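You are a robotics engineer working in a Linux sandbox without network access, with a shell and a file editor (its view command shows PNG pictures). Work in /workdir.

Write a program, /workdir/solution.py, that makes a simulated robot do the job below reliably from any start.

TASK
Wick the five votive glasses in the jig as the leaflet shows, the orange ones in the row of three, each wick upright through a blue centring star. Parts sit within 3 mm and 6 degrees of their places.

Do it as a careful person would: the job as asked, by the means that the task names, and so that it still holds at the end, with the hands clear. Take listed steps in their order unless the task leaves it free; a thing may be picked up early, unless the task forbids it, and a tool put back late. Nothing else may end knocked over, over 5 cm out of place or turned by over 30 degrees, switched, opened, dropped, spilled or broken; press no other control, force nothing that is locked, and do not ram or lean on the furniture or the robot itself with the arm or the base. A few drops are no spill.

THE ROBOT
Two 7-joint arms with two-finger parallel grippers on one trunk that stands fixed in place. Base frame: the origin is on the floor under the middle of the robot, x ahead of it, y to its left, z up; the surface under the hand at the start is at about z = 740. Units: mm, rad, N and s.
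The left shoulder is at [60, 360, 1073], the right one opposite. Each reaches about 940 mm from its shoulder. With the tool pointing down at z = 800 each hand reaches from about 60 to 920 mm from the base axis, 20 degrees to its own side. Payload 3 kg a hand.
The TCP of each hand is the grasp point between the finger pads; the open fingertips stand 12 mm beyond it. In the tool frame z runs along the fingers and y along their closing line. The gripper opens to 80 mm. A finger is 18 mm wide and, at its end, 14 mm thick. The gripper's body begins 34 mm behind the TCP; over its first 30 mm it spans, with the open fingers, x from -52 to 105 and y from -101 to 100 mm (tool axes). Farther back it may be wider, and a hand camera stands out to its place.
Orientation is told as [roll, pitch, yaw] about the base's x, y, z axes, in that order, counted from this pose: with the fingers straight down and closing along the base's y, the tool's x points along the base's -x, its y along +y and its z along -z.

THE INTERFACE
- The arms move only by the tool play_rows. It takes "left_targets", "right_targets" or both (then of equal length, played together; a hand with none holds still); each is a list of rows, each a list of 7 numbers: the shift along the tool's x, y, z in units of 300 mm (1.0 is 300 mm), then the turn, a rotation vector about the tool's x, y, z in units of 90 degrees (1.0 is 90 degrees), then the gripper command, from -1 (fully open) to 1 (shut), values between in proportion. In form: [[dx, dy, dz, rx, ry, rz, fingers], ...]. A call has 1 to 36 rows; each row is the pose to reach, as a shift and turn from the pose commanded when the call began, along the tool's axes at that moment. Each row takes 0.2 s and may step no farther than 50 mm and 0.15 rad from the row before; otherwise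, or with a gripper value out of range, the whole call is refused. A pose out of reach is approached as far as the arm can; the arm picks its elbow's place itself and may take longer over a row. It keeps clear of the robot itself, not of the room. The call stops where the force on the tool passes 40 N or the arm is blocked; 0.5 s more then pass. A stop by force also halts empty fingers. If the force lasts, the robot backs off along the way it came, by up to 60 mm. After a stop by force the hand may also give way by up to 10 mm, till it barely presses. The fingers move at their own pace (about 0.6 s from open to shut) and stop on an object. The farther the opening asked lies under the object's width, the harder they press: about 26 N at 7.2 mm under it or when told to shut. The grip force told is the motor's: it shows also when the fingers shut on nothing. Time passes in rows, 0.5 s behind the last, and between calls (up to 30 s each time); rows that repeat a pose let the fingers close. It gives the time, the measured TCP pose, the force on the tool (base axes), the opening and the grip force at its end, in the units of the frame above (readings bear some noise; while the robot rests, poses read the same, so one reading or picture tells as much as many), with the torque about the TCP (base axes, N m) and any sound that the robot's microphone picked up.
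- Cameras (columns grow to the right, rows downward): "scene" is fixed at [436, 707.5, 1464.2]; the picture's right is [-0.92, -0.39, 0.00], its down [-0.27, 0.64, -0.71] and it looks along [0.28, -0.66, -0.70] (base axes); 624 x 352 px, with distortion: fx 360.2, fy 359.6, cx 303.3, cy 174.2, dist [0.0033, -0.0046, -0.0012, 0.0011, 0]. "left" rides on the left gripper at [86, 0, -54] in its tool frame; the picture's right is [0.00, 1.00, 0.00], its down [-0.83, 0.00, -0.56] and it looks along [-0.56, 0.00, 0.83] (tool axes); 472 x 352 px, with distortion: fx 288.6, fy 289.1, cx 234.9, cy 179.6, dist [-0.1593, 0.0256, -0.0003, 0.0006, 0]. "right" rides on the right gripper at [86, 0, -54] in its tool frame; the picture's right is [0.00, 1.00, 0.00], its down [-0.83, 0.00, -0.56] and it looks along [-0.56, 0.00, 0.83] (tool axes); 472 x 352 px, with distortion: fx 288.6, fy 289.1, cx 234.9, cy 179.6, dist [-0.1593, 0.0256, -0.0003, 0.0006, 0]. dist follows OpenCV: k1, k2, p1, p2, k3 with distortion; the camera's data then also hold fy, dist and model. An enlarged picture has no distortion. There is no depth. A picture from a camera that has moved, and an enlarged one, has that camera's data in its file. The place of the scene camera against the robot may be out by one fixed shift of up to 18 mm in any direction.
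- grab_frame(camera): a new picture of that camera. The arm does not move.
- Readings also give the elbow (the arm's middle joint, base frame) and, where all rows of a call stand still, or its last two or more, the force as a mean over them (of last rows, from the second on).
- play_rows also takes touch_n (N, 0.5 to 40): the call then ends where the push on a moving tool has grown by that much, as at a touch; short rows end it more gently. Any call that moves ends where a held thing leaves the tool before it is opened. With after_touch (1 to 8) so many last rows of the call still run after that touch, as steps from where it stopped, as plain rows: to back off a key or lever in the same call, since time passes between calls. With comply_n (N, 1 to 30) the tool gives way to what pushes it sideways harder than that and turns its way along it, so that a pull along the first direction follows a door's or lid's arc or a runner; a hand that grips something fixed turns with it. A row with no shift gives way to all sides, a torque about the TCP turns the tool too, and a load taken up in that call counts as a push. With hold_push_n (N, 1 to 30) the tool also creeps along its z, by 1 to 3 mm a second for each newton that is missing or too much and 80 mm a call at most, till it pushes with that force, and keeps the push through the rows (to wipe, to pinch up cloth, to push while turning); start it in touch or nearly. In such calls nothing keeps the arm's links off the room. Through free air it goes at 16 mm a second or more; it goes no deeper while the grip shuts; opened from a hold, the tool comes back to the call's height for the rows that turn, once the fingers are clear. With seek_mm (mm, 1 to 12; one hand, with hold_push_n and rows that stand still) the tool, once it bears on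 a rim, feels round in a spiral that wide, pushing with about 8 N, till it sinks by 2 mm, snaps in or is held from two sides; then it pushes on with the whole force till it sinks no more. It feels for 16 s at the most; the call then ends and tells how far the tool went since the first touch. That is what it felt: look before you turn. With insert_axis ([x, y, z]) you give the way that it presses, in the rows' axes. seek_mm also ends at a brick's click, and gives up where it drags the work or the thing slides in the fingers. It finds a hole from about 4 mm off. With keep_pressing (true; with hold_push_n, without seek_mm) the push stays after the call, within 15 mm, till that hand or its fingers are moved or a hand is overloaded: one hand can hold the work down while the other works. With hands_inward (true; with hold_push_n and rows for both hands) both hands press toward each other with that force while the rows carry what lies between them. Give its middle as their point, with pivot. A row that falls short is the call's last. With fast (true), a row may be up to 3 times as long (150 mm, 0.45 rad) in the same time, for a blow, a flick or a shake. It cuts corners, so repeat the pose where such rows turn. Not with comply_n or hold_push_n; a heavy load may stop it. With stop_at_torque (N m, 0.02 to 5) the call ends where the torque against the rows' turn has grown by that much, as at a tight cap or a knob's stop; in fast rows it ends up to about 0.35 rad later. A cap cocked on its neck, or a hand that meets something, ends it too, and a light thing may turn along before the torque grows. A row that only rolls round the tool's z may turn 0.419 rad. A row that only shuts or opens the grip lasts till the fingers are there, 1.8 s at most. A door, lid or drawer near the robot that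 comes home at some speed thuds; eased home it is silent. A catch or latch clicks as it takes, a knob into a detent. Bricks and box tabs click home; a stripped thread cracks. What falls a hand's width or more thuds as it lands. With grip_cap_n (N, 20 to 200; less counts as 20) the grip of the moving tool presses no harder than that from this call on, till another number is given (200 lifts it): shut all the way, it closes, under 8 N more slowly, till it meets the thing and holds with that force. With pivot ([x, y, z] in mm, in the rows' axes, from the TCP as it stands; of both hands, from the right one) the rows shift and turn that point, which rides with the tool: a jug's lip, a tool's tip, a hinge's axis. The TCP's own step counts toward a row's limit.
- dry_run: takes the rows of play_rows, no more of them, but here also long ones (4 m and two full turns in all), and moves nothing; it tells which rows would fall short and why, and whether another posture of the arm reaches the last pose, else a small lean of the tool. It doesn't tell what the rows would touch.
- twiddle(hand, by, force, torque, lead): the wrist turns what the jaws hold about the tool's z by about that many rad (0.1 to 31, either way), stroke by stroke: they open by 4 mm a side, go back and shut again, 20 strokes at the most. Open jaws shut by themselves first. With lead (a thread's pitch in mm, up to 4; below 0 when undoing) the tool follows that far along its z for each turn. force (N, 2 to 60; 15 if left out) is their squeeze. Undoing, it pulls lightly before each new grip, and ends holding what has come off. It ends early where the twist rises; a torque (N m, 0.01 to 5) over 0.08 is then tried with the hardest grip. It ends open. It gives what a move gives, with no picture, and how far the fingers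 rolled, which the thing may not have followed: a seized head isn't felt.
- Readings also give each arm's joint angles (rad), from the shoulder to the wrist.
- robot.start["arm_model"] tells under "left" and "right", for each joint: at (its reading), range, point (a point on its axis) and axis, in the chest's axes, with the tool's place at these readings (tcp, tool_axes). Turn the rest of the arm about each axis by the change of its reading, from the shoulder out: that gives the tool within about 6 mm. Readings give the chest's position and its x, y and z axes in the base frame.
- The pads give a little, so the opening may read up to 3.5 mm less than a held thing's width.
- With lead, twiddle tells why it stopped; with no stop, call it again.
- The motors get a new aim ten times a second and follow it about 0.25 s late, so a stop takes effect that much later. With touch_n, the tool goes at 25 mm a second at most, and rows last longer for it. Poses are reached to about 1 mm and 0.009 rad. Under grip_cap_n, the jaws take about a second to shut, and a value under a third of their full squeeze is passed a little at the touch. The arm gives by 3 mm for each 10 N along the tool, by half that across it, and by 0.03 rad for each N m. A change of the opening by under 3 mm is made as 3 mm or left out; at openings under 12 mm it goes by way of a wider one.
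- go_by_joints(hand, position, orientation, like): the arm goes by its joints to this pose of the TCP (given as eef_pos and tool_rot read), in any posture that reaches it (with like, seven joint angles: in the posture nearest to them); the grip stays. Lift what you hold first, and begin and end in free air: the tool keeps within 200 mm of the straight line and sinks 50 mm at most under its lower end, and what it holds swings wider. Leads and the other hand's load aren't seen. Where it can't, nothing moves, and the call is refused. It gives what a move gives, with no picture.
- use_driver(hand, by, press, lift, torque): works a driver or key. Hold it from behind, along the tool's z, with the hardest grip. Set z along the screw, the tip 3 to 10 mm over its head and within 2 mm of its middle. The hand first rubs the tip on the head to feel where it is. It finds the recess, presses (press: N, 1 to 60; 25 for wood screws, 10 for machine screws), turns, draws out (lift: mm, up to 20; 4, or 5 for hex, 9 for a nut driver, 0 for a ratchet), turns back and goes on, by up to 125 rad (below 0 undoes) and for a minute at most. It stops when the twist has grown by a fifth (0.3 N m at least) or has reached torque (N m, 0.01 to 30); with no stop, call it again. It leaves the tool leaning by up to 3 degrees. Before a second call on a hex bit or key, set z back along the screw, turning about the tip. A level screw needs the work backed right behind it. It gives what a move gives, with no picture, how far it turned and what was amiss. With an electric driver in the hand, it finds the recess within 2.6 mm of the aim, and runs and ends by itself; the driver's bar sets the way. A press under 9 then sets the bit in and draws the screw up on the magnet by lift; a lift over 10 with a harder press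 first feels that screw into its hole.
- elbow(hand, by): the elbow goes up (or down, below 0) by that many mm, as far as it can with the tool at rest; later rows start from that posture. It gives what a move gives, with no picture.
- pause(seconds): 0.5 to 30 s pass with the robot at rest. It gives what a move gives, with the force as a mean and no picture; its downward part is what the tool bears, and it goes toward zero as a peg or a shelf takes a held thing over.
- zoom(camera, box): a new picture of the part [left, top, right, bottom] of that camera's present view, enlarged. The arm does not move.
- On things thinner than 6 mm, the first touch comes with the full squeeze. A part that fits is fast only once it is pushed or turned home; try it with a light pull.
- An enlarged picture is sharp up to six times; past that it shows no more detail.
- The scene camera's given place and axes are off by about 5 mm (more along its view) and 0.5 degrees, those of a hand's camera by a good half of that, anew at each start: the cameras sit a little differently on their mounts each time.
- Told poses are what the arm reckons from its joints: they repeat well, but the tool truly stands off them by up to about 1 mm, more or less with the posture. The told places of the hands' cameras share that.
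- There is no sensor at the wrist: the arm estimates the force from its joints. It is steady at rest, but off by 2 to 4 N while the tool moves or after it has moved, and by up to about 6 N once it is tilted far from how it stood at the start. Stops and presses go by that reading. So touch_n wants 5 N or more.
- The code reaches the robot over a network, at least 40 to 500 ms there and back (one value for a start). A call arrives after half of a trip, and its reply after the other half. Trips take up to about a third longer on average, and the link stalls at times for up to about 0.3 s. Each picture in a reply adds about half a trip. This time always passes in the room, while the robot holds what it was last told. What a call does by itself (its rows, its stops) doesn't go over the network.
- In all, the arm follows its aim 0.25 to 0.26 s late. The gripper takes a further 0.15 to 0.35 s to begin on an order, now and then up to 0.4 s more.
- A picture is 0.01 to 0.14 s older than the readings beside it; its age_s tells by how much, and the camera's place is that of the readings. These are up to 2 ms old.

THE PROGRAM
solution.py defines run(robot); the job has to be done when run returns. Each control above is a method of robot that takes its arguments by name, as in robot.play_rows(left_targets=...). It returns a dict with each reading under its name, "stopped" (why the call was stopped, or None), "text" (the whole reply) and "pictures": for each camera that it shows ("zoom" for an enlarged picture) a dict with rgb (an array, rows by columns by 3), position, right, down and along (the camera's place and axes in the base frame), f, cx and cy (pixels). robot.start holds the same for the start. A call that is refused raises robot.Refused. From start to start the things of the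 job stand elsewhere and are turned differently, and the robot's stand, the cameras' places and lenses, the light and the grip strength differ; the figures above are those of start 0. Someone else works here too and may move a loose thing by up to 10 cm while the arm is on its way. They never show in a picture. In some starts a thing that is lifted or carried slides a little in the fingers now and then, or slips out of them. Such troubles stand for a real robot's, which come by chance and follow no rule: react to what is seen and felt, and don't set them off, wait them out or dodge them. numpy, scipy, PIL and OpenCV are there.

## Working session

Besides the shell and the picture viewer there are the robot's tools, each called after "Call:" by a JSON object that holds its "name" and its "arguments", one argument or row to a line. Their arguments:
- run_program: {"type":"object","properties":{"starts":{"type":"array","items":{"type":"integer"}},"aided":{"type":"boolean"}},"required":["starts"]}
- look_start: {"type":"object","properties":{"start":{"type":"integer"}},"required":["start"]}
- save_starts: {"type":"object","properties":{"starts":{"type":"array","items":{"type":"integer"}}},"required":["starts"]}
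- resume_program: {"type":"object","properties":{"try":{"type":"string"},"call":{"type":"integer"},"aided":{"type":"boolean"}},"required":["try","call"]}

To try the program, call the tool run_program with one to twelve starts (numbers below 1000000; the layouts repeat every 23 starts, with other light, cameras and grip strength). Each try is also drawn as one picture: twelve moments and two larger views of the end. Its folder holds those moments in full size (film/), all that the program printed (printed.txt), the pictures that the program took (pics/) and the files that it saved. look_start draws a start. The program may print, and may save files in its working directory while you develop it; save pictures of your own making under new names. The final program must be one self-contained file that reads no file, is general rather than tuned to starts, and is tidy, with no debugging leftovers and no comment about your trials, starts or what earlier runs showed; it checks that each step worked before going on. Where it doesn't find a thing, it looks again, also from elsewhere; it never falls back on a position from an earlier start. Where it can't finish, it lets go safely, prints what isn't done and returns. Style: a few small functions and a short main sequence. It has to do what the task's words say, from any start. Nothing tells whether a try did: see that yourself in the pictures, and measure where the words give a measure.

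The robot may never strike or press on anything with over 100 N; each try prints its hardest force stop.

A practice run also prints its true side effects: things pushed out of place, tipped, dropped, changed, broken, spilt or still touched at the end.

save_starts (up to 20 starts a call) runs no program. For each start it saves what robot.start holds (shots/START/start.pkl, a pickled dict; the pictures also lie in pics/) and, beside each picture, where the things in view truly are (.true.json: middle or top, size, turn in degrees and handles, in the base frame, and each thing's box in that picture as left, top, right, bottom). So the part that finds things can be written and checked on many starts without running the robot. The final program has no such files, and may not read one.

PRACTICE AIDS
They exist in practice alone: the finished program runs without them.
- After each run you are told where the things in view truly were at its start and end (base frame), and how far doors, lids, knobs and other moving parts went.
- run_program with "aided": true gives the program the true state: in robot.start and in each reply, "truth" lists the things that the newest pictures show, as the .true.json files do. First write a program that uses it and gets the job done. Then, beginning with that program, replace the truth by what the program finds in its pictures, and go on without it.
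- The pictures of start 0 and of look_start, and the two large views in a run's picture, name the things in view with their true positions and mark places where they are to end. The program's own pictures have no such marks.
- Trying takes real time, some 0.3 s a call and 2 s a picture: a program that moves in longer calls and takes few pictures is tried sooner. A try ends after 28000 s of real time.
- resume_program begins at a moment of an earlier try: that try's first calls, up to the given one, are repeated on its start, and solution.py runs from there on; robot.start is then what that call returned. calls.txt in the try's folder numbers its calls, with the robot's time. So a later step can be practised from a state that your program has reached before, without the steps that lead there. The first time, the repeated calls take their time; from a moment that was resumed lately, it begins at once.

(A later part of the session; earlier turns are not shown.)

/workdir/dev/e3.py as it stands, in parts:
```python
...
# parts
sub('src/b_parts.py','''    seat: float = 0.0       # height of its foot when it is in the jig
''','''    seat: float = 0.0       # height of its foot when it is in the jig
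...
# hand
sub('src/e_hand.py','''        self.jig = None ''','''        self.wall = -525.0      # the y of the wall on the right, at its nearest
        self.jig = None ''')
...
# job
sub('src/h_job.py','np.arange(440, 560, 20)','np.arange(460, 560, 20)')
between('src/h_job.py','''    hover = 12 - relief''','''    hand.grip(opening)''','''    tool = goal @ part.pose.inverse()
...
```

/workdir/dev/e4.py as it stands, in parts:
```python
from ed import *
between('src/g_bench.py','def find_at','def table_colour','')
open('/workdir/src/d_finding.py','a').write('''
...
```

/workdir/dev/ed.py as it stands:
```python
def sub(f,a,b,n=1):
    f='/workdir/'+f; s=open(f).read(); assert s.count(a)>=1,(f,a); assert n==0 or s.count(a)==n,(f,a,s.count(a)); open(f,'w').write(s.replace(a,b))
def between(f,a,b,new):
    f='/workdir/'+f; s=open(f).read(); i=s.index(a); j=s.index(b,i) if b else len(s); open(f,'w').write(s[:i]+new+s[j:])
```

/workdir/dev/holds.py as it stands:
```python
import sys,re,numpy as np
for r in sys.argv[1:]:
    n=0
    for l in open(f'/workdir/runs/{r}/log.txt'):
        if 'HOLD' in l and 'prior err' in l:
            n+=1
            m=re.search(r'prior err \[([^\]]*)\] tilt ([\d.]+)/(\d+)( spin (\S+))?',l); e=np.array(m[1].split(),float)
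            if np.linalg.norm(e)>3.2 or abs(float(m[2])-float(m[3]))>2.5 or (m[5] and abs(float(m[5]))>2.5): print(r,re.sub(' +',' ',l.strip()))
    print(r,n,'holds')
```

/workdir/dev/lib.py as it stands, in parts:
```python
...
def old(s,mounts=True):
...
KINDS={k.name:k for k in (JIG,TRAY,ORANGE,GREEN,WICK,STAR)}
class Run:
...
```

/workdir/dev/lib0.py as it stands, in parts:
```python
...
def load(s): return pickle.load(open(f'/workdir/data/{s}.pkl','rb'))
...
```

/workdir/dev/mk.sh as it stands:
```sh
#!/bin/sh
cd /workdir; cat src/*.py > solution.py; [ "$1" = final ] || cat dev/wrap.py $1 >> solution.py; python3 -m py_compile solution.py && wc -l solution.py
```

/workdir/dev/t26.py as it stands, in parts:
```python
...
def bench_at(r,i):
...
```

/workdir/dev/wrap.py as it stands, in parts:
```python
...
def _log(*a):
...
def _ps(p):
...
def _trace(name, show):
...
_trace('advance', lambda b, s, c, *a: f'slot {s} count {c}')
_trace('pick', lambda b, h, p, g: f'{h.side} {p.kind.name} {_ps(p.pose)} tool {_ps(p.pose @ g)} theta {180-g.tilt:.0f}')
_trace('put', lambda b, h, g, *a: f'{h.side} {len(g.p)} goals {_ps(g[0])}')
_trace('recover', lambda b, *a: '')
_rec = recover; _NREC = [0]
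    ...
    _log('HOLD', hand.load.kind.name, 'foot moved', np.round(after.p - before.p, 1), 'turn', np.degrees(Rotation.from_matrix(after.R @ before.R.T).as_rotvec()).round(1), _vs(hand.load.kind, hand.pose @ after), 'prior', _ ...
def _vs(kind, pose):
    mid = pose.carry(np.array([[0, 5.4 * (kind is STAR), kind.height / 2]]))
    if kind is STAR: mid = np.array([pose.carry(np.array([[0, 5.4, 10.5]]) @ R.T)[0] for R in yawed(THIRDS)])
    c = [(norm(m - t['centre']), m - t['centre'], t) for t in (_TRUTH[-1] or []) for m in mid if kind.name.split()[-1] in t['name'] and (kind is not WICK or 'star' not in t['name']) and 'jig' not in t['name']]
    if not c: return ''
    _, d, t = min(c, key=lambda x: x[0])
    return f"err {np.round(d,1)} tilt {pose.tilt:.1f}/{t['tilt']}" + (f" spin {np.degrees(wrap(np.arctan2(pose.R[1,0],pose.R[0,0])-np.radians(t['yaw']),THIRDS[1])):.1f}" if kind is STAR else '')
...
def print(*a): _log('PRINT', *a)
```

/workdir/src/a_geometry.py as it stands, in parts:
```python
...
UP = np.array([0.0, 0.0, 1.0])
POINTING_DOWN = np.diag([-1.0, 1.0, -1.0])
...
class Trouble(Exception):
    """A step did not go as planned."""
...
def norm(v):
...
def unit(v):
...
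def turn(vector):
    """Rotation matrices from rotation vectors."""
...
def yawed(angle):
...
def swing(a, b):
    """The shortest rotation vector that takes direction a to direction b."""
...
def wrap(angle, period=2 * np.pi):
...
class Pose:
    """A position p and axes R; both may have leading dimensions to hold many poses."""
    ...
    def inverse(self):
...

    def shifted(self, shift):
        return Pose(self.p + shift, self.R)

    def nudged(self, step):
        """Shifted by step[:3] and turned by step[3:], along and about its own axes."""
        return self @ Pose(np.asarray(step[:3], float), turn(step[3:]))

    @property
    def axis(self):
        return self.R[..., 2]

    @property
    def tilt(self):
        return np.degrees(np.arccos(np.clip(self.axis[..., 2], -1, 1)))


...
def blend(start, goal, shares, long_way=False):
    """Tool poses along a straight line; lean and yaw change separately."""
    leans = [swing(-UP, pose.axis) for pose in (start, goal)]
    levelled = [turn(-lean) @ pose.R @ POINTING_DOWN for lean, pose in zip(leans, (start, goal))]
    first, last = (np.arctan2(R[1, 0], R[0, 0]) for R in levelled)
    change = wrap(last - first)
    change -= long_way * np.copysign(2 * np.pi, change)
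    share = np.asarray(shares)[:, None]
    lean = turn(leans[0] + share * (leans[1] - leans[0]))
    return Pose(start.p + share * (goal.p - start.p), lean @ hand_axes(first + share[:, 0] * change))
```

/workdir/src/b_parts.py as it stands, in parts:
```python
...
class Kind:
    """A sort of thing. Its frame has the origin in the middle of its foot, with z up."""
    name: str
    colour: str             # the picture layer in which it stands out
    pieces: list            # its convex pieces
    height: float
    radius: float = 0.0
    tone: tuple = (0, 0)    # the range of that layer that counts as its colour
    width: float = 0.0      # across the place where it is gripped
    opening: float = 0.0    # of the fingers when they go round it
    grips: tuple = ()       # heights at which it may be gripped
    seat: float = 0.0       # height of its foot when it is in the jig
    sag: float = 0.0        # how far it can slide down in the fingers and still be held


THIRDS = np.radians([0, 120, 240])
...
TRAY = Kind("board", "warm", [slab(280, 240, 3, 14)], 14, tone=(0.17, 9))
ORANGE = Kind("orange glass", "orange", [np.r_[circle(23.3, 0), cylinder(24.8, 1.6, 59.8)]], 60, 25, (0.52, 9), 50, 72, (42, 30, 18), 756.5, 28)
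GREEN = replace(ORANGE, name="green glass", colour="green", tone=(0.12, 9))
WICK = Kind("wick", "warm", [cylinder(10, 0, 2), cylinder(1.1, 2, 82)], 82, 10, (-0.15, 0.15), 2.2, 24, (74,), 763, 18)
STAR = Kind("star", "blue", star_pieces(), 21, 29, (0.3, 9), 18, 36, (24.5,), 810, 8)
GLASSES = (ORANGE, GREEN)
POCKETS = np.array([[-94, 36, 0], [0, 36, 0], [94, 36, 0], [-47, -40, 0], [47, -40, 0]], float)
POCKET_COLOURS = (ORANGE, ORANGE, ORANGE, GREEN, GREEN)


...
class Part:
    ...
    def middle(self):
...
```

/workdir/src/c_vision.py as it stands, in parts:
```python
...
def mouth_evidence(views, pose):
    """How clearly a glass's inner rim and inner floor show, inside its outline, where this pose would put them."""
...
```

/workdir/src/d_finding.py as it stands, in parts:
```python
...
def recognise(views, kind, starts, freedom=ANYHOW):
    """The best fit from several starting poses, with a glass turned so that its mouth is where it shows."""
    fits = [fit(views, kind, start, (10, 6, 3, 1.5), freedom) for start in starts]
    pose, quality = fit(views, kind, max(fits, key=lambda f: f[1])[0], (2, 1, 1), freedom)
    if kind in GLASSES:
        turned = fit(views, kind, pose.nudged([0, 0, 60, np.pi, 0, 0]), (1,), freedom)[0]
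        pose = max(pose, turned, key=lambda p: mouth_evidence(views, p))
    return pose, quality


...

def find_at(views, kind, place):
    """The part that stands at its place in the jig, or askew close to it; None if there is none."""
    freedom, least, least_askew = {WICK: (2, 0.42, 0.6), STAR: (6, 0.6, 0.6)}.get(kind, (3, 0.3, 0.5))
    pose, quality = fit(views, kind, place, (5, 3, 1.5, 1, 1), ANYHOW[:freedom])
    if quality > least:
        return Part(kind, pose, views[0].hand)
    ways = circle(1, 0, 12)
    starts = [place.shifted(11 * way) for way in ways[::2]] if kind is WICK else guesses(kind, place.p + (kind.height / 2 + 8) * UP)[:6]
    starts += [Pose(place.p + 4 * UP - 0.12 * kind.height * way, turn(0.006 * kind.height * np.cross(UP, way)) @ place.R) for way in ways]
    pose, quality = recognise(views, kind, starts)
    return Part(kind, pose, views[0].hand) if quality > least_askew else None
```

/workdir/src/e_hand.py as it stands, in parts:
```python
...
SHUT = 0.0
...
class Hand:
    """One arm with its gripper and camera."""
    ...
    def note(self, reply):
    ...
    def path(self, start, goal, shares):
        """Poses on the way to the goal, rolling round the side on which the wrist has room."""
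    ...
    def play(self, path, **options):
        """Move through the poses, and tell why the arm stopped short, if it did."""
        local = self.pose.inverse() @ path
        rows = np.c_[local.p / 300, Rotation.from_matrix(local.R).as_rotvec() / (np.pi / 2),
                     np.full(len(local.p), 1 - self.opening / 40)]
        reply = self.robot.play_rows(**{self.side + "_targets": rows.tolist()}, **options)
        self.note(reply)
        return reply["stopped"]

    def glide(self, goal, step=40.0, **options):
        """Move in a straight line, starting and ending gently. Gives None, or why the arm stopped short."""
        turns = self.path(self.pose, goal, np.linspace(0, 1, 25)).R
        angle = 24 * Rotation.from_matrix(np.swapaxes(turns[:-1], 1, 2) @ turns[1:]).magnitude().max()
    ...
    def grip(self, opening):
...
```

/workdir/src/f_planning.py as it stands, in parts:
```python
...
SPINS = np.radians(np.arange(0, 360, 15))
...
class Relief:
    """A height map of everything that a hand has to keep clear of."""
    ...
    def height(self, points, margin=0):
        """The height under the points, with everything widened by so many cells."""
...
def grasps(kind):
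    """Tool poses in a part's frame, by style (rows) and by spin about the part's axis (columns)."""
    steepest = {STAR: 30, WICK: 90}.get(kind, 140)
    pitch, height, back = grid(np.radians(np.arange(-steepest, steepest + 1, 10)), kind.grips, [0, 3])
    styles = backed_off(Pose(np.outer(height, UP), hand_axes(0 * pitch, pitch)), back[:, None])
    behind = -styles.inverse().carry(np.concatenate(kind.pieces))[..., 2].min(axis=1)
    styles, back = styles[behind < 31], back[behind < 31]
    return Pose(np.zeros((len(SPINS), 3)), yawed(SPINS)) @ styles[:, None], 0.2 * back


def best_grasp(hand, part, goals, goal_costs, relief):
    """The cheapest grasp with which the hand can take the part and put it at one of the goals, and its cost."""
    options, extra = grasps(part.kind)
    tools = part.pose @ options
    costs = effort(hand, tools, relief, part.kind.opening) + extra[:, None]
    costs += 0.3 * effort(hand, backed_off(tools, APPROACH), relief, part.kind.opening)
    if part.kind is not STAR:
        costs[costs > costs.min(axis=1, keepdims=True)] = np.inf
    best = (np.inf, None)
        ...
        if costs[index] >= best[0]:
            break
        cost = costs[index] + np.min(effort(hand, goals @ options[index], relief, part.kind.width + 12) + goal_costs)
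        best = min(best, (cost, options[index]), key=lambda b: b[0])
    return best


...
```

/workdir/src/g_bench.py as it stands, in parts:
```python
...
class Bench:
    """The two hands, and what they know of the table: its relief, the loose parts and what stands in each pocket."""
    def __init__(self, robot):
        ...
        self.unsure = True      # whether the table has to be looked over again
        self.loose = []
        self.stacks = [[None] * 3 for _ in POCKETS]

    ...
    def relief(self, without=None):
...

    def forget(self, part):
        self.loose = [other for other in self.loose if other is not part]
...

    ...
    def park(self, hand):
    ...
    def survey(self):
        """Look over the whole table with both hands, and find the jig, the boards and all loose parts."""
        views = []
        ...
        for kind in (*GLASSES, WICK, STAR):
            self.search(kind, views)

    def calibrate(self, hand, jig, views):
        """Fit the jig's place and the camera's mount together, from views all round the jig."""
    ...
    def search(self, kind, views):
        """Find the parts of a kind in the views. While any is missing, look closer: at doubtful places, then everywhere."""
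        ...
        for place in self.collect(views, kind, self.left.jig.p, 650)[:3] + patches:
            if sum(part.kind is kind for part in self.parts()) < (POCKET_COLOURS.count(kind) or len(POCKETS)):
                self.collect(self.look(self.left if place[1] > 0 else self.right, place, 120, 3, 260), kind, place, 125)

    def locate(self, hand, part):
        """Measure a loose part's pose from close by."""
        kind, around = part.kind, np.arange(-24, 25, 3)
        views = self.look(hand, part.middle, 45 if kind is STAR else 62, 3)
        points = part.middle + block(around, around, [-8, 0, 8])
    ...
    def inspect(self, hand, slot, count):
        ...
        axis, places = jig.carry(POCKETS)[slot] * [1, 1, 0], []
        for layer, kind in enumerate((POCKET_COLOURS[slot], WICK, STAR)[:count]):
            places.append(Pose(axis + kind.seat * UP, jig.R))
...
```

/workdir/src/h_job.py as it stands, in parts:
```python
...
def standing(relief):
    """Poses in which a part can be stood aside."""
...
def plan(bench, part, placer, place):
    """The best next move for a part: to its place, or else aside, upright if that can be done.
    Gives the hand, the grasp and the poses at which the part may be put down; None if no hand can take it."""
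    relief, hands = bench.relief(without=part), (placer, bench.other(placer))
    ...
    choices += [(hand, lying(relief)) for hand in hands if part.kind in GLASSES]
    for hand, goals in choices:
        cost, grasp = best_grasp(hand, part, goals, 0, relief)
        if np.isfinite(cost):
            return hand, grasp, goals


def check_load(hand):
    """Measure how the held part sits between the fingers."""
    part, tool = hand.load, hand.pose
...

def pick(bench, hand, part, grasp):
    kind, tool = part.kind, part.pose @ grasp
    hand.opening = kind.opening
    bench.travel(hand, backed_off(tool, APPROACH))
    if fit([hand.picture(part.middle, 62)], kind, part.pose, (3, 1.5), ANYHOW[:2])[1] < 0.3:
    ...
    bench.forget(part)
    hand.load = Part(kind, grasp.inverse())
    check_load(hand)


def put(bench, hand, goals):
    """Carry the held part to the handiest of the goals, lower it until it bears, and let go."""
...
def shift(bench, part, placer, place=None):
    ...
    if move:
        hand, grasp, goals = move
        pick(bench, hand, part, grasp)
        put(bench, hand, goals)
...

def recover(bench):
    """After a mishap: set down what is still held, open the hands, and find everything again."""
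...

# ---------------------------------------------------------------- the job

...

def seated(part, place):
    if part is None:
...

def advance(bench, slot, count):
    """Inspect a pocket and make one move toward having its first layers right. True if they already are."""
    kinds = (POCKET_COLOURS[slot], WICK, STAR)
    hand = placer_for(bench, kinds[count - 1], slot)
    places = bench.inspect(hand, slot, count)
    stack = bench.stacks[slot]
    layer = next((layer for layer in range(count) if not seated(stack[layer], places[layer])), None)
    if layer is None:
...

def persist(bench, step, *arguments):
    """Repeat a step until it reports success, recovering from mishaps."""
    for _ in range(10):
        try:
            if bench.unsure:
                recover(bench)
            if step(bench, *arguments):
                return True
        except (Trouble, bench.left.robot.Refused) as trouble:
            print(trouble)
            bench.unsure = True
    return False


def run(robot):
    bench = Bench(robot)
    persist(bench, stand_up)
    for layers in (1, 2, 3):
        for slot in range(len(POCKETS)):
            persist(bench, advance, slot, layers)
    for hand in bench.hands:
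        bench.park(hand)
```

```bash
cd /workdir/dev; sed -i 's/(2, 0.42, 0.6), STAR/(2, 0.38, 0.72), STAR/' ../src/d_finding.py; cat > t29.py <<'E'
from lib import *
import collections
res=collections.defaultdict(list)
for run in sorted(glob.glob('/workdir/runs/01[67]_*')):
    D=pickle.load(open(run+'/data.pkl','rb'))
    for e in D['ev']:
        if e['fn']=='fit' and len(e['views'])==1 and e['kind'] not in('jig','board'):
            v=D['views'][e['views'][0]]; k=KINDS[e['kind']]
            if v['width']>k.width+3: res['pre',k.name].append((norm(e['p']-e['p0']),e['q'])); continue
            d=(e['p']-e['p0'])@v['R']; res['held',k.name].append((norm(d),e['q']))
            if norm(d)>2.5 or e['q']<0.5: print(run[-11:],e['call'],k.name,d,round(e['q'],2))
for k,v in sorted(res.items()): v=np.array(v); print(k,len(v),np.percentile(v[:,0],[50,95,100]),np.percentile(v[:,1],[0,5,50]))
E
python3 t29.py; python3 holds.py 016_start7 017_start7 017_start11 | cut -c1-200
```

```text
/016_start1 393 wick [ 7.36 -0.73  5.01] 0.57
/016_start3 94 orange glass [-0.99  0.54 -0.68] 0.43
/016_start7 531 green glass [-0.31  0.06 -0.21] 0.17
/016_start7 612 green glass [0.11 1.19 0.08] 0.08
/016_start7 616 green glass [ 3.75 -1.59  2.55] 0.71
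/016_start7 633 green glass [ 3.53 -0.35  2.4 ] 0.22
/016_start7 637 green glass [ 4.6  -1.59  3.14] 0.58
/016_start9 285 green glass [0.1  1.   0.07] 0.27
/016_start9 304 green glass [-0.44  0.86 -0.3 ] 0.28
/016_start9 323 green glass [-0.74  0.9  -0.51] 0.32
/016_start9 342 green glass [0.06 0.83 0.04] 0.25
/016_start9 361 green glass [-0.5   0.8  -0.35] 0.37
/016_start9 381 green glass [-0.36  1.04 -0.25] 0.28
/016_start9 400 green glass [-0.68  1.01 -0.47] 0.28
/016_start9 431 green glass [0.03 1.23 0.02] 0.25
/016_start9 452 green glass [-0.43  1.12 -0.29] 0.32
/016_start9 472 green glass [-0.93  1.06 -0.64] 0.28
/016_start9 492 green glass [0.05 1.24 0.04] 0.32
/016_start9 511 green glass [0.16 0.87 0.11] 0.27
/016_start9 530 green glass [-0.85  1.2  -0.59] 0.3
/016_start9 551 green glass [-0.54  1.09 -0.37] 0.28
/016_start9 571 green glass [-0.67  1.22 -0.46] 0.23
/016_start9 591 green glass [-0.68  1.17 -0.46] 0.28
/016_start9 723 green glass [0.38 1.32 0.27] 0.18
/016_start9 1054 star [0.55 0.13 0.38] 0.43
/016_start9 1151 star [0.56 0.17 0.39] 0.45
017_start10 357 wick [2.13 0.11 1.45] 0.89
017_start11 708 star [0.08 0.33 0.05] 0.47
017_start11 741 star [0.26 0.63 0.17] 0.45
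017_start12 512 star [ 0.28 -0.98  0.19] 0.42
/017_start2 510 star [-0.08 -0.08 -0.06] 0.4
/017_start5 517 star [-0.24 -0.46 -0.16] 0.42
/017_start7 487 wick [2.13 0.31 1.47] 0.98
/017_start7 690 star [-0.45  0.73 -0.31] 0.4
/017_start7 724 star [-0.23 -0.05 -0.16] 0.47
/017_start8 280 green glass [1.43 0.41 0.97] 0.38
/017_start8 556 star [-0.86  0.27 -0.58] 0.42
/017_start8 591 star [ 0.1  -0.28  0.07] 0.48
('held', 'green glass') 115 [1.01 1.79 5.8 ] [0.08 0.25 0.81]
('held', 'orange glass') 80 [0.79 1.8  2.13] [0.43 0.57 0.76]
('held', 'star') 144 [0.58 1.49 2.18] [0.4  0.45 0.7 ]
('held', 'wick') 132 [0.71 1.83 8.93] [0.57 0.8  0.95]
('pre', 'green glass') 59 [0.6  1.02 2.79] [0.   0.45 0.9 ]
('pre', 'orange glass') 43 [0.59 1.83 3.48] [0.   0.18 0.91]
('pre', 'star') 73 [0.48 1.19 1.49] [0.88 0.93 0.98]
('pre', 'wick') 69 [0.5  1.3  2.46] [0.26 0.54 0.96]
016_start7 [535 902s] HOLD green glass foot moved [-0.4 0.7 -0.3] turn [-0. -0. 0.] err [-0.9 2.6 26.2] tilt 0.1/1 prior err [-0.3 2.2 25.9] tilt 0.1/1
016_start7 [542 927s] HOLD green glass foot moved [-0.9 0.8 -0.6] turn [ 0. -0. -0.] err [-1.7 2.5 25.6] tilt 1.3/1 prior err [-0.8 1.7 25. ] tilt 1.3/1
016_start7 [612 1054s] HOLD green glass foot moved [0.1 1.2 0.1] turn [-0. 0. 0.] err [-1.9 3.5 -0.9] tilt 0.1/9 prior err [-0.7 3.6 -0.8] tilt 0.1/9
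016_start7 [616 1059s] HOLD green glass foot moved [ 3.7 -1.6 2.6] turn [-0. 0. 0.] err [ 0.5 -0.4 -3.7] tilt 0.1/8 prior err [-1.1 3.4 -1.2] tilt 0.1/8
016_start7 [633 1100s] HOLD green glass foot moved [ 3.5 -0.3 2.4] turn [-0. -0. 0.] err [-0.5 1.4 -4.3] tilt 0.4/13 prior err [-0.8 4.9 -1.9] tilt 0.4/13
016_start7 [637 1104s] HOLD green glass foot moved [ 4.6 -1.6 3.1] turn [ 0. 0. -0.] err [ 0.7 0.3 -4.6] tilt 0.2/13 prior err [-0.9 4.9 -1.5] tilt 0.2/13
016_start7 35 holds
017_start7 [757 1332s] HOLD star foot moved [1.3 1.5 0.9] turn [ 0. -0. -0.] err [ 0.6 -1.6 -0. ] tilt 0.2/1 spin 4.1 prior err [0.6 0.6 0.4] tilt 0.2/1 spin 4.1
017_start7 36 holds
017_start11 38 holds
```

```bash
cd /workdir; grep -n -A4 'left the tool' runs/017_start11/log.txt | sed -e 's/ q \[[^]]*\]//' -e 's/  */ /g' | cut -c1-260 | head -30
```

```text
641:[532 845s] . play r 5 [479.5, 241.0, 807.6] [ -0. -20. 105.] w 0.0 F [0.4, -1.0, -1.0] STOP stopped in row 4 (right hand): the held thing left the tool; the commanded pose is now the measured one
642:[532 845s] text: ['heard: thud', 'stopped in row 4 (right hand): the held thing left the tool; the commanded pose is now the measured one']
643:[532 845s] !! TROUBLE in put the right hand stopped short: stopped in row 4 (right hand): the held thing left the tool; the commanded pose is now the measured one
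644:[532 845s] !! TROUBLE in advance the right hand stopped short: stopped in row 4 (right hand): the held thing left the tool; the commanded pose is now the measured one
645:[532 845s] PRINT the right hand stopped short: stopped in row 4 (right hand): the held thing left the tool; the commanded pose is now the measured one
646-[532 845s] RECOVER 
647-[533 846s] . play l 3 [439.4, 529.5, 1101.7] [0. 0. 0.] w 79.9 F [-1.2, -0.1, -0.5] 
648-[533 846s] PUT right 144 goals [520. 40. 740.] ax[ 0. 0. 100.] yaw0.0
649-[534 848s] . play r 3 [480.0, 240.4, 784.1] [ -0. -20. 105.] w 0.0 F [-0.1, -1.1, 1.0] 
--
806:[649 1026s] . play r 5 [768.8, -300.2, 852.6] [ 1. -10. 45.] w 0.0 F [1.0, -1.0, -2.0] STOP stopped in row 4 (right hand): the held thing left the tool; the commanded pose is now the measured one
807:[649 1026s] !! TROUBLE in put the right hand stopped short: stopped in row 4 (right hand): the held thing left the tool; the commanded pose is now the measured one
808:[649 1026s] !! TROUBLE in advance the right hand stopped short: stopped in row 4 (right hand): the held thing left the tool; the commanded pose is now the measured one
809:[649 1026s] PRINT the right hand stopped short: stopped in row 4 (right hand): the held thing left the tool; the commanded pose is now the measured one
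810-[649 1026s] RECOVER 
811-[650 1028s] . play l 3 [440.6, 528.7, 1101.0] [ 0. -0. 0.] w 79.9 F [0.2, -0.1, -0.4] 
812-[650 1028s] PUT right 144 goals [520. 40. 740.] ax[ 0. 0. 100.] yaw0.0
813-[651 1030s] . play r 9 [624.0, -29.8, 840.1] [ 0. -9. 67.] w 0.0 F [1.2, 0.2, -1.2] 
```

```bash
cd /workdir/dev; cat > /tmp/e.py <<'E'
import sys; sys.path.insert(0,'/workdir/dev')
from ed import *
between('src/h_job.py','def check_load(','def pick(','')
sub('src/h_job.py','''    hand.load = Part(kind, grasp.inverse())
    check_load(hand)
''','''    hand.load = Part(kind, grasp.inverse())
''')
sub('src/h_job.py','''    check_load(hand)
''','')
sub('src/e_hand.py','''        self.note(reply)
        return reply["stopped"]
''','''        self.note(reply)
        if self.load and self.width < self.load.kind.width / 3:
            lost, self.load = self.load, None
            raise Trouble(f"the {lost.kind.name} has slipped out of the fingers")
        return reply["stopped"]
''')
sub('src/b_parts.py','2.2, 24, (74,), 763, 18)','2.2, 24, (74, 56, 40, 30), 763, 18)')
sub('src/f_planning.py','kind.grips, [0, 3])','kind.grips, [0, 3, 7, 10] if kind is WICK else [0, 3])')
sub('src/f_planning.py','''    styles, back = styles[behind < 31], back[behind < 31]
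    return Pose(np.zeros((len(SPINS), 3)), yawed(SPINS)) @ styles[:, None], 0.2 * back
''','''    extra = 0.2 * back + 0.02 * (kind is WICK) * (kind.grips[0] - height)
    return Pose(np.zeros((len(SPINS), 3)), yawed(SPINS)) @ styles[behind < 31][:, None], extra[behind < 31]
''')
between('src/h_job.py','def persist(',None,'''def persist(bench, step, *arguments):
    """Repeat a step until it reports success, recovering from mishaps. False if it never does."""
    for _ in range(14):
        try:
            if bench.unsure:
                recover(bench)
            if step(bench, *arguments):
                return True
        except bench.mishaps as trouble:
            print(trouble)
            bench.unsure = True
    return False


def run(robot):
    bench = Bench(robot)
    persist(bench, stand_up)
    rounds = (1, 2, 3, 3)   # glasses, wicks, stars, and a last check of everything
    done = all(persist(bench, advance, slot, layers) for layers in rounds for slot in range(len(POCKETS)))
    let_go(bench)
    print("All five glasses are wicked." if done else f"Not done: {', '.join(bench.lacking())}")
''')
between('src/h_job.py','def recover(','# ---------------------------------------------------------------- the job','''def let_go(bench):
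    """Set down what is still held, open the hands and take them clear."""
    for hand in bench.hands:
        with contextlib.suppress(*bench.mishaps):
            if hand.load:
                put(bench, hand, standing(bench.relief()))
        hand.load = None
        with contextlib.suppress(*bench.mishaps):
            if hand.opening == SHUT:
                hand.grip(hand.width + 14)
            bench.park(hand)


''')
sub('src/h_job.py','''            if bench.unsure:
                recover(bench)
''','''            if bench.unsure:
                let_go(bench)
                bench.survey()
''')
sub('src/g_bench.py','''            self.search(kind, views)
''','''            self.search(kind, views)
        self.unsure = False
''')
sub('src/g_bench.py','''        self.loose = []
        self.stacks''','''        self.mishaps = (Trouble, robot.Refused)
        self.loose = []
        self.stacks''')
sub('src/g_bench.py','''    def forget(self''','''    def lacking(self):
        return [f"{kind.name} in pocket {slot + 1}" for slot, stack in enumerate(self.stacks)
                for kind, part in zip(layers_of(slot), stack) if not (part and part.seated)]

    def forget(self''')
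sub('src/b_parts.py','''POCKET_COLOURS = (ORANGE, ORANGE, ORANGE, GREEN, GREEN)
''','''STACKS = 3 * [(ORANGE, WICK, STAR)] + 2 * [(GREEN, WICK, STAR)]
''')
sub('src/g_bench.py','''for slot, stack in enumerate(self.stacks)
                for kind, part in zip(layers_of(slot), stack)''','''for slot, stack in enumerate(self.stacks)
                for kind, part in zip(STACKS[slot], stack)''')
sub('src/g_bench.py','(POCKET_COLOURS.count(kind) or len(POCKETS))','sum(kind in stack for stack in STACKS)')
sub('src/g_bench.py','(POCKET_COLOURS[slot], WICK, STAR)[:count]','STACKS[slot][:count]')
sub('src/h_job.py','''    kinds = (POCKET_COLOURS[slot], WICK, STAR)
''','''    kinds = STACKS[slot]
''')
sub('src/b_parts.py','''from close by
''','''from close by
    seated: bool = False    # whether it was seen to sit properly in its pocket
''')
between('src/h_job.py','def seated(','def advance(','')
sub('src/h_job.py','if not seated(stack[layer], places[layer])','if not (stack[layer] and stack[layer].seated)')
sub('src/d_finding.py','''def find_at(''','''def sits(kind, pose, place):
    """Whether a part in this pose counts as sitting at the place."""
    offset, spin = pose.p - place.p, np.arctan2(*(place.R.T @ pose.R)[1::-1, 0])
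    aside, above = (3.5, 4.5) if kind in GLASSES else (2, 2.5)
    aligned = kind is not STAR or abs(np.degrees(wrap(spin, THIRDS[1]))) < 4.5
    return aligned and norm(offset[:2]) < aside and abs(offset[2]) < above and pose.tilt < 4


def find_at(''')
sub('src/d_finding.py','''        return Part(kind, pose, views[0].hand)
''','''        return Part(kind, pose, views[0].hand, sits(kind, pose, place))
''')
sub('src/d_finding.py','''return Part(kind, pose, views[0].hand) if''','''return Part(kind, pose, views[0].hand, sits(kind, pose, place)) if''')
# wrapper
between('dev/wrap.py',"_trace('recover'",'def _vs(','''_sv = Bench.survey; _NREC = [0]
def _survey(self):
    _NREC[0] += 1; _log('SURVEY')
    if _NREC[0] > _MAXREC: raise RuntimeError('too many recoveries')
    _sv(self); _log('LOOSE', *[f'{p.kind.name[0]}{p.middle.round().astype(int)}/{p.pose.tilt:.0f}' for p in self.loose])
Bench.survey = _survey
_MAXREC = 7
_co = Bench.collect
def _collect(self, views, kind, centre, radius):
    if radius < 200: _log('SEARCH', kind.name, centre.round())
    return _co(self, views, kind, centre, radius)
Bench.collect = _collect
''')
sub('dev/sm','PICK','PICK\\|SEARCH')
E
python3 /tmp/e.py; grep -n POCKET_COLOURS ../src/*; cd ..; dev/mk.sh; cat > dev/t30.py <<'E'
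from t26 import *
import lib
def hand(side):
    S=pickle.load(open('/workdir/shots/0/start.pkl','rb')); return Hand(types.SimpleNamespace(start=S),side)
def bench_for(run,i=0):
    r=Run(run); b=bench_at(r,i); old=b.hands; b.left,b.right=b.hands=[hand('left'),hand('right')]
    for h,o in zip(b.hands,old): h.jig=o.jig; h.mount=o.mount
    b.right.wall=old[1].wall; return r,b
if __name__=='__main__':
    r,b=bench_for('018_start12',58)
    rng=np.random.default_rng(0)
    for k in range(24):
        mid=np.array([rng.uniform(430,780),rng.uniform(-320,400),0]); h=rng.uniform(0,2*np.pi); mid[2]=Relief(b.ground).height(mid)+5.5
        ax=np.array([np.cos(h),np.sin(h),-0.11]); part=Part(WICK,Pose(mid-41*unit(ax),turn(swing(UP,unit(ax))))); b.loose=[part]
        t0=time.time(); m=plan(b,part,b.right,None)
        print(mid.round(),round(np.degrees(h)),m and (m[0].side,m[1].p.round(),round(180-m[1].tilt),round(180-(part.pose@m[1]).tilt)),f'{time.time()-t0:.1f}s')
E
cd dev; python3 t30.py
```

```text
1181 solution.py
[ 653. -126.  760.] 15 None 0.1s
[436. 266. 746.] 329 None 0.1s
[642. 205. 775.] 196 ('right', array([ 8.,  5., 43.]), 70, 30) 0.1s
[757. 267. 760.] 1 None 0.0s
[ 730. -296.  760.] 263 None 0.0s
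[491. 301. 746.] 195 None 0.1s
[535. -16. 746.] 10 None 0.1s
[473. 163. 746.] 233 None 0.1s
[645. -44. 775.] 359 None 0.1s
[773. 174. 746.] 234 None 0.1s
[671. -40. 775.] 49 None 0.1s
[683.  58. 775.] 112 None 0.1s
[600. 320. 760.] 336 None 0.1s
[555.  92. 775.] 116 ('right', array([-0., -9., 61.]), 60, 44) 0.0s
[638. -77. 775.] 141 None 0.1s
[ 742. -156.  760.] 224 None 0.1s
[459. 280. 746.] 283 None 0.1s
[514. 311. 760.] 21 None 0.1s
[ 548. -212.  760.] 162 None 0.1s
[ 709. -154.  760.] 19 None 0.0s
[ 572. -177.  760.] 33 None 0.1s
[ 633. -105.  760.] 242 None 0.1s
[500. 358. 746.] 131 None 0.1s
[467. 133. 746.] 334 None 0.1s
```

```bash
cd /workdir/dev; sed -i 's/\[0, 3, 7, 10\] if kind/[0, 3, 9, 12] if kind/' ../src/f_planning.py; python3 t30.py
```

```text
[ 653. -126.  760.] 15 ('right', array([-11.,  -3.,  44.]), 70, 26) 0.1s
[436. 266. 746.] 329 ('right', array([-10.,   6.,  56.]), 90, 6) 0.1s
[642. 205. 775.] 196 ('right', array([11.,  3., 44.]), 70, 26) 0.1s
[757. 267. 760.] 1 None 0.0s
[ 730. -296.  760.] 263 None 0.0s
[491. 301. 746.] 195 ('right', array([11.,  3., 58.]), 80, 16) 0.0s
[535. -16. 746.] 10 None 0.1s
[473. 163. 746.] 233 None 0.1s
[645. -44. 775.] 359 ('right', array([-11.,   0.,  44.]), 70, 26) 0.1s
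[773. 174. 746.] 234 None 0.1s
[671. -40. 775.] 49 ('left', array([-8., -8., 56.]), 90, 7) 0.1s
[683.  58. 775.] 112 None 0.1s
[600. 320. 760.] 336 None 0.1s
[555.  92. 775.] 116 ('right', array([ -0., -10.,  80.]), 60, 44) 0.1s
[638. -77. 775.] 141 None 0.1s
[ 742. -156.  760.] 224 ('right', array([ 8.,  8., 58.]), 80, 16) 0.1s
[459. 280. 746.] 283 ('right', array([-3., 12., 56.]), 90, 6) 0.1s
[514. 311. 760.] 21 None 0.1s
[ 548. -212.  760.] 162 None 0.1s
[ 709. -154.  760.] 19 ('right', array([-12.,  -3.,  56.]), 90, 7) 0.0s
[ 572. -177.  760.] 33 ('right', array([-10.,  -6.,  56.]), 90, 7) 0.1s
[ 633. -105.  760.] 242 ('right', array([ 6., 10., 56.]), 90, 7) 0.1s
[500. 358. 746.] 131 None 0.1s
[467. 133. 746.] 334 ('right', array([-10.,   6.,  56.]), 90, 7) 0.1s
```

```bash
cd /workdir/dev; cat > /tmp/e.py <<'E'
import sys; sys.path.insert(0,'/workdir/dev')
from ed import *
sub('src/d_finding.py','''key=lambda p: mouth_evidence(views, p))
    return pose, quality''','''key=lambda p: mouth_evidence(views, p))
    return pose if kind is STAR else pose.levelled(), quality''')
sub('src/a_geometry.py','''    @property
    def axis(self):''','''    def levelled(self):
        """Spun about its own z until its y is level."""
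        return Pose(self.p, yawed(np.arctan2(self.axis[1], self.axis[0])) @ turn([0, np.radians(self.tilt), 0]))

    @property
    def axis(self):''')
sub('src/a_geometry.py','''    levelled = [turn(-lean) @ pose.R @ POINTING_DOWN for lean, pose in zip(leans, (start, goal))]
    first, last = (np.arctan2(R[1, 0], R[0, 0]) for R in levelled)''','''    plumb = [turn(-lean) @ pose.R @ POINTING_DOWN for lean, pose in zip(leans, (start, goal))]
    first, last = (np.arctan2(R[1, 0], R[0, 0]) for R in plumb)''')
sub('dev/t30.py','turn(swing(UP,unit(ax))))); b.loose','turn(swing(UP,unit(ax)))).levelled()); b.loose')
E
python3 /tmp/e.py; python3 t30.py
```

```text
[ 653. -126.  760.] 15 ('right', array([-11.,   0.,  44.]), 70, 26) 0.1s
[436. 266. 746.] 329 ('right', array([-12.,   0.,  58.]), 80, 16) 0.1s
[642. 205. 775.] 196 ('right', array([-11.,   0.,  44.]), 70, 26) 0.1s
[757. 267. 760.] 1 None 0.0s
[ 730. -296.  760.] 263 ('right', array([-12.,   0.,  56.]), 90, 6) 0.0s
[491. 301. 746.] 195 ('right', array([-12.,   0.,  58.]), 80, 16) 0.1s
[535. -16. 746.] 10 None 0.1s
[473. 163. 746.] 233 ('right', array([-12.,   0.,  56.]), 90, 6) 0.1s
[645. -44. 775.] 359 ('right', array([-11.,   0.,  44.]), 70, 26) 0.1s
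[773. 174. 746.] 234 None 0.1s
[671. -40. 775.] 49 ('left', array([-10.,   0.,  36.]), 60, 36) 0.1s
[683.  58. 775.] 112 ('left', array([-11.,   0.,  44.]), 70, 26) 0.1s
[600. 320. 760.] 336 ('left', array([-11.,   0.,  44.]), 70, 26) 0.1s
[555.  92. 775.] 116 ('right', array([-10.,   3.,  62.]), 60, 39) 0.1s
[638. -77. 775.] 141 ('right', array([-12.,   0.,  58.]), 80, 16) 0.1s
[ 742. -156.  760.] 224 ('right', array([-12.,   0.,  58.]), 80, 16) 0.1s
[459. 280. 746.] 283 ('right', array([-11.,   0.,  44.]), 70, 26) 0.1s
[514. 311. 760.] 21 ('left', array([-11.,   0.,  44.]), 70, 26) 0.1s
[ 548. -212.  760.] 162 None 0.1s
[ 709. -154.  760.] 19 ('right', array([-12.,   0.,  56.]), 90, 6) 0.0s
[ 572. -177.  760.] 33 ('right', array([-11.,   0.,  44.]), 70, 26) 0.1s
[ 633. -105.  760.] 242 ('right', array([-11.,   0.,  44.]), 70, 26) 0.1s
[500. 358. 746.] 131 None 0.1s
[467. 133. 746.] 334 ('right', array([-12.,   0.,  58.]), 80, 16) 0.1s
```

```bash
cd /workdir/dev; cat > /tmp/e.py <<'E'
import sys; sys.path.insert(0,'/workdir/dev')
from ed import *
sub('src/b_parts.py','''    opening: float = 0.0    # of the fingers when they go round it
''','')
sub('src/b_parts.py','50, 72, (42','50, (42'); sub('src/b_parts.py','2.2, 24, (74','2.2, (74'); sub('src/b_parts.py','18, 36, (24.5','18, (24.5')
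sub('src/f_planning.py','def best_grasp(hand, part, goals, goal_costs, relief):','def best_grasp(hand, part, opening, goals, relief):')
sub('src/f_planning.py','part.kind.opening','opening',2)
sub('src/f_planning.py',' + goal_costs)',')')
sub('src/f_planning.py','put it at one of the goals, and its cost."""','put it at one of the goals; None if there is none."""')
sub('src/f_planning.py','''    return best
''','''    return best[1]
''')
sub('src/h_job.py','''    Gives the hand, the grasp and the poses''','''    Gives the hand, its opening, the grasp and the poses''')
sub('src/h_job.py','''    for hand, goals in choices:
        cost, grasp = best_grasp(hand, part, goals, 0, relief)
        if np.isfinite(cost):
            return hand, grasp, goals
''','''    for opening, (hand, goals) in itertools.product(part.kind.width + np.array([20, 10]), choices):
        grasp = best_grasp(hand, part, opening, goals, relief)
        if grasp:
            return hand, opening, grasp, goals
''')
sub('src/h_job.py','''def pick(bench, hand, part, grasp):
    kind, tool = part.kind, part.pose @ grasp
    hand.opening = kind.opening
''','''def pick(bench, hand, part, opening, grasp):
    kind, tool = part.kind, part.pose @ grasp
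    hand.opening = opening
''')
sub('src/h_job.py','''        hand, grasp, goals = move
        pick(bench, hand, part, grasp)''','''        hand, opening, grasp, goals = move
        pick(bench, hand, part, opening, grasp)''')
sub('dev/wrap.py',"lambda b, h, p, g: f'{h.side} {p.kind.name} {_ps(p.pose)}","lambda b, h, p, o, g: f'{h.side} {p.kind.name} o{o:.0f} {_ps(p.pose)}")
sub('dev/t30.py',"m[1].p.round(),round(180-m[1].tilt),round(180-(part.pose@m[1]).tilt)","m[1],m[2].p.round(),round(180-m[2].tilt),round(180-(part.pose@m[2]).tilt)")
E
python3 /tmp/e.py; python3 t30.py | grep -c None; cd ..; grep -n 'opening' src/* | grep 'kind.opening'; dev/mk.sh
```

```text
5
1184 solution.py
```

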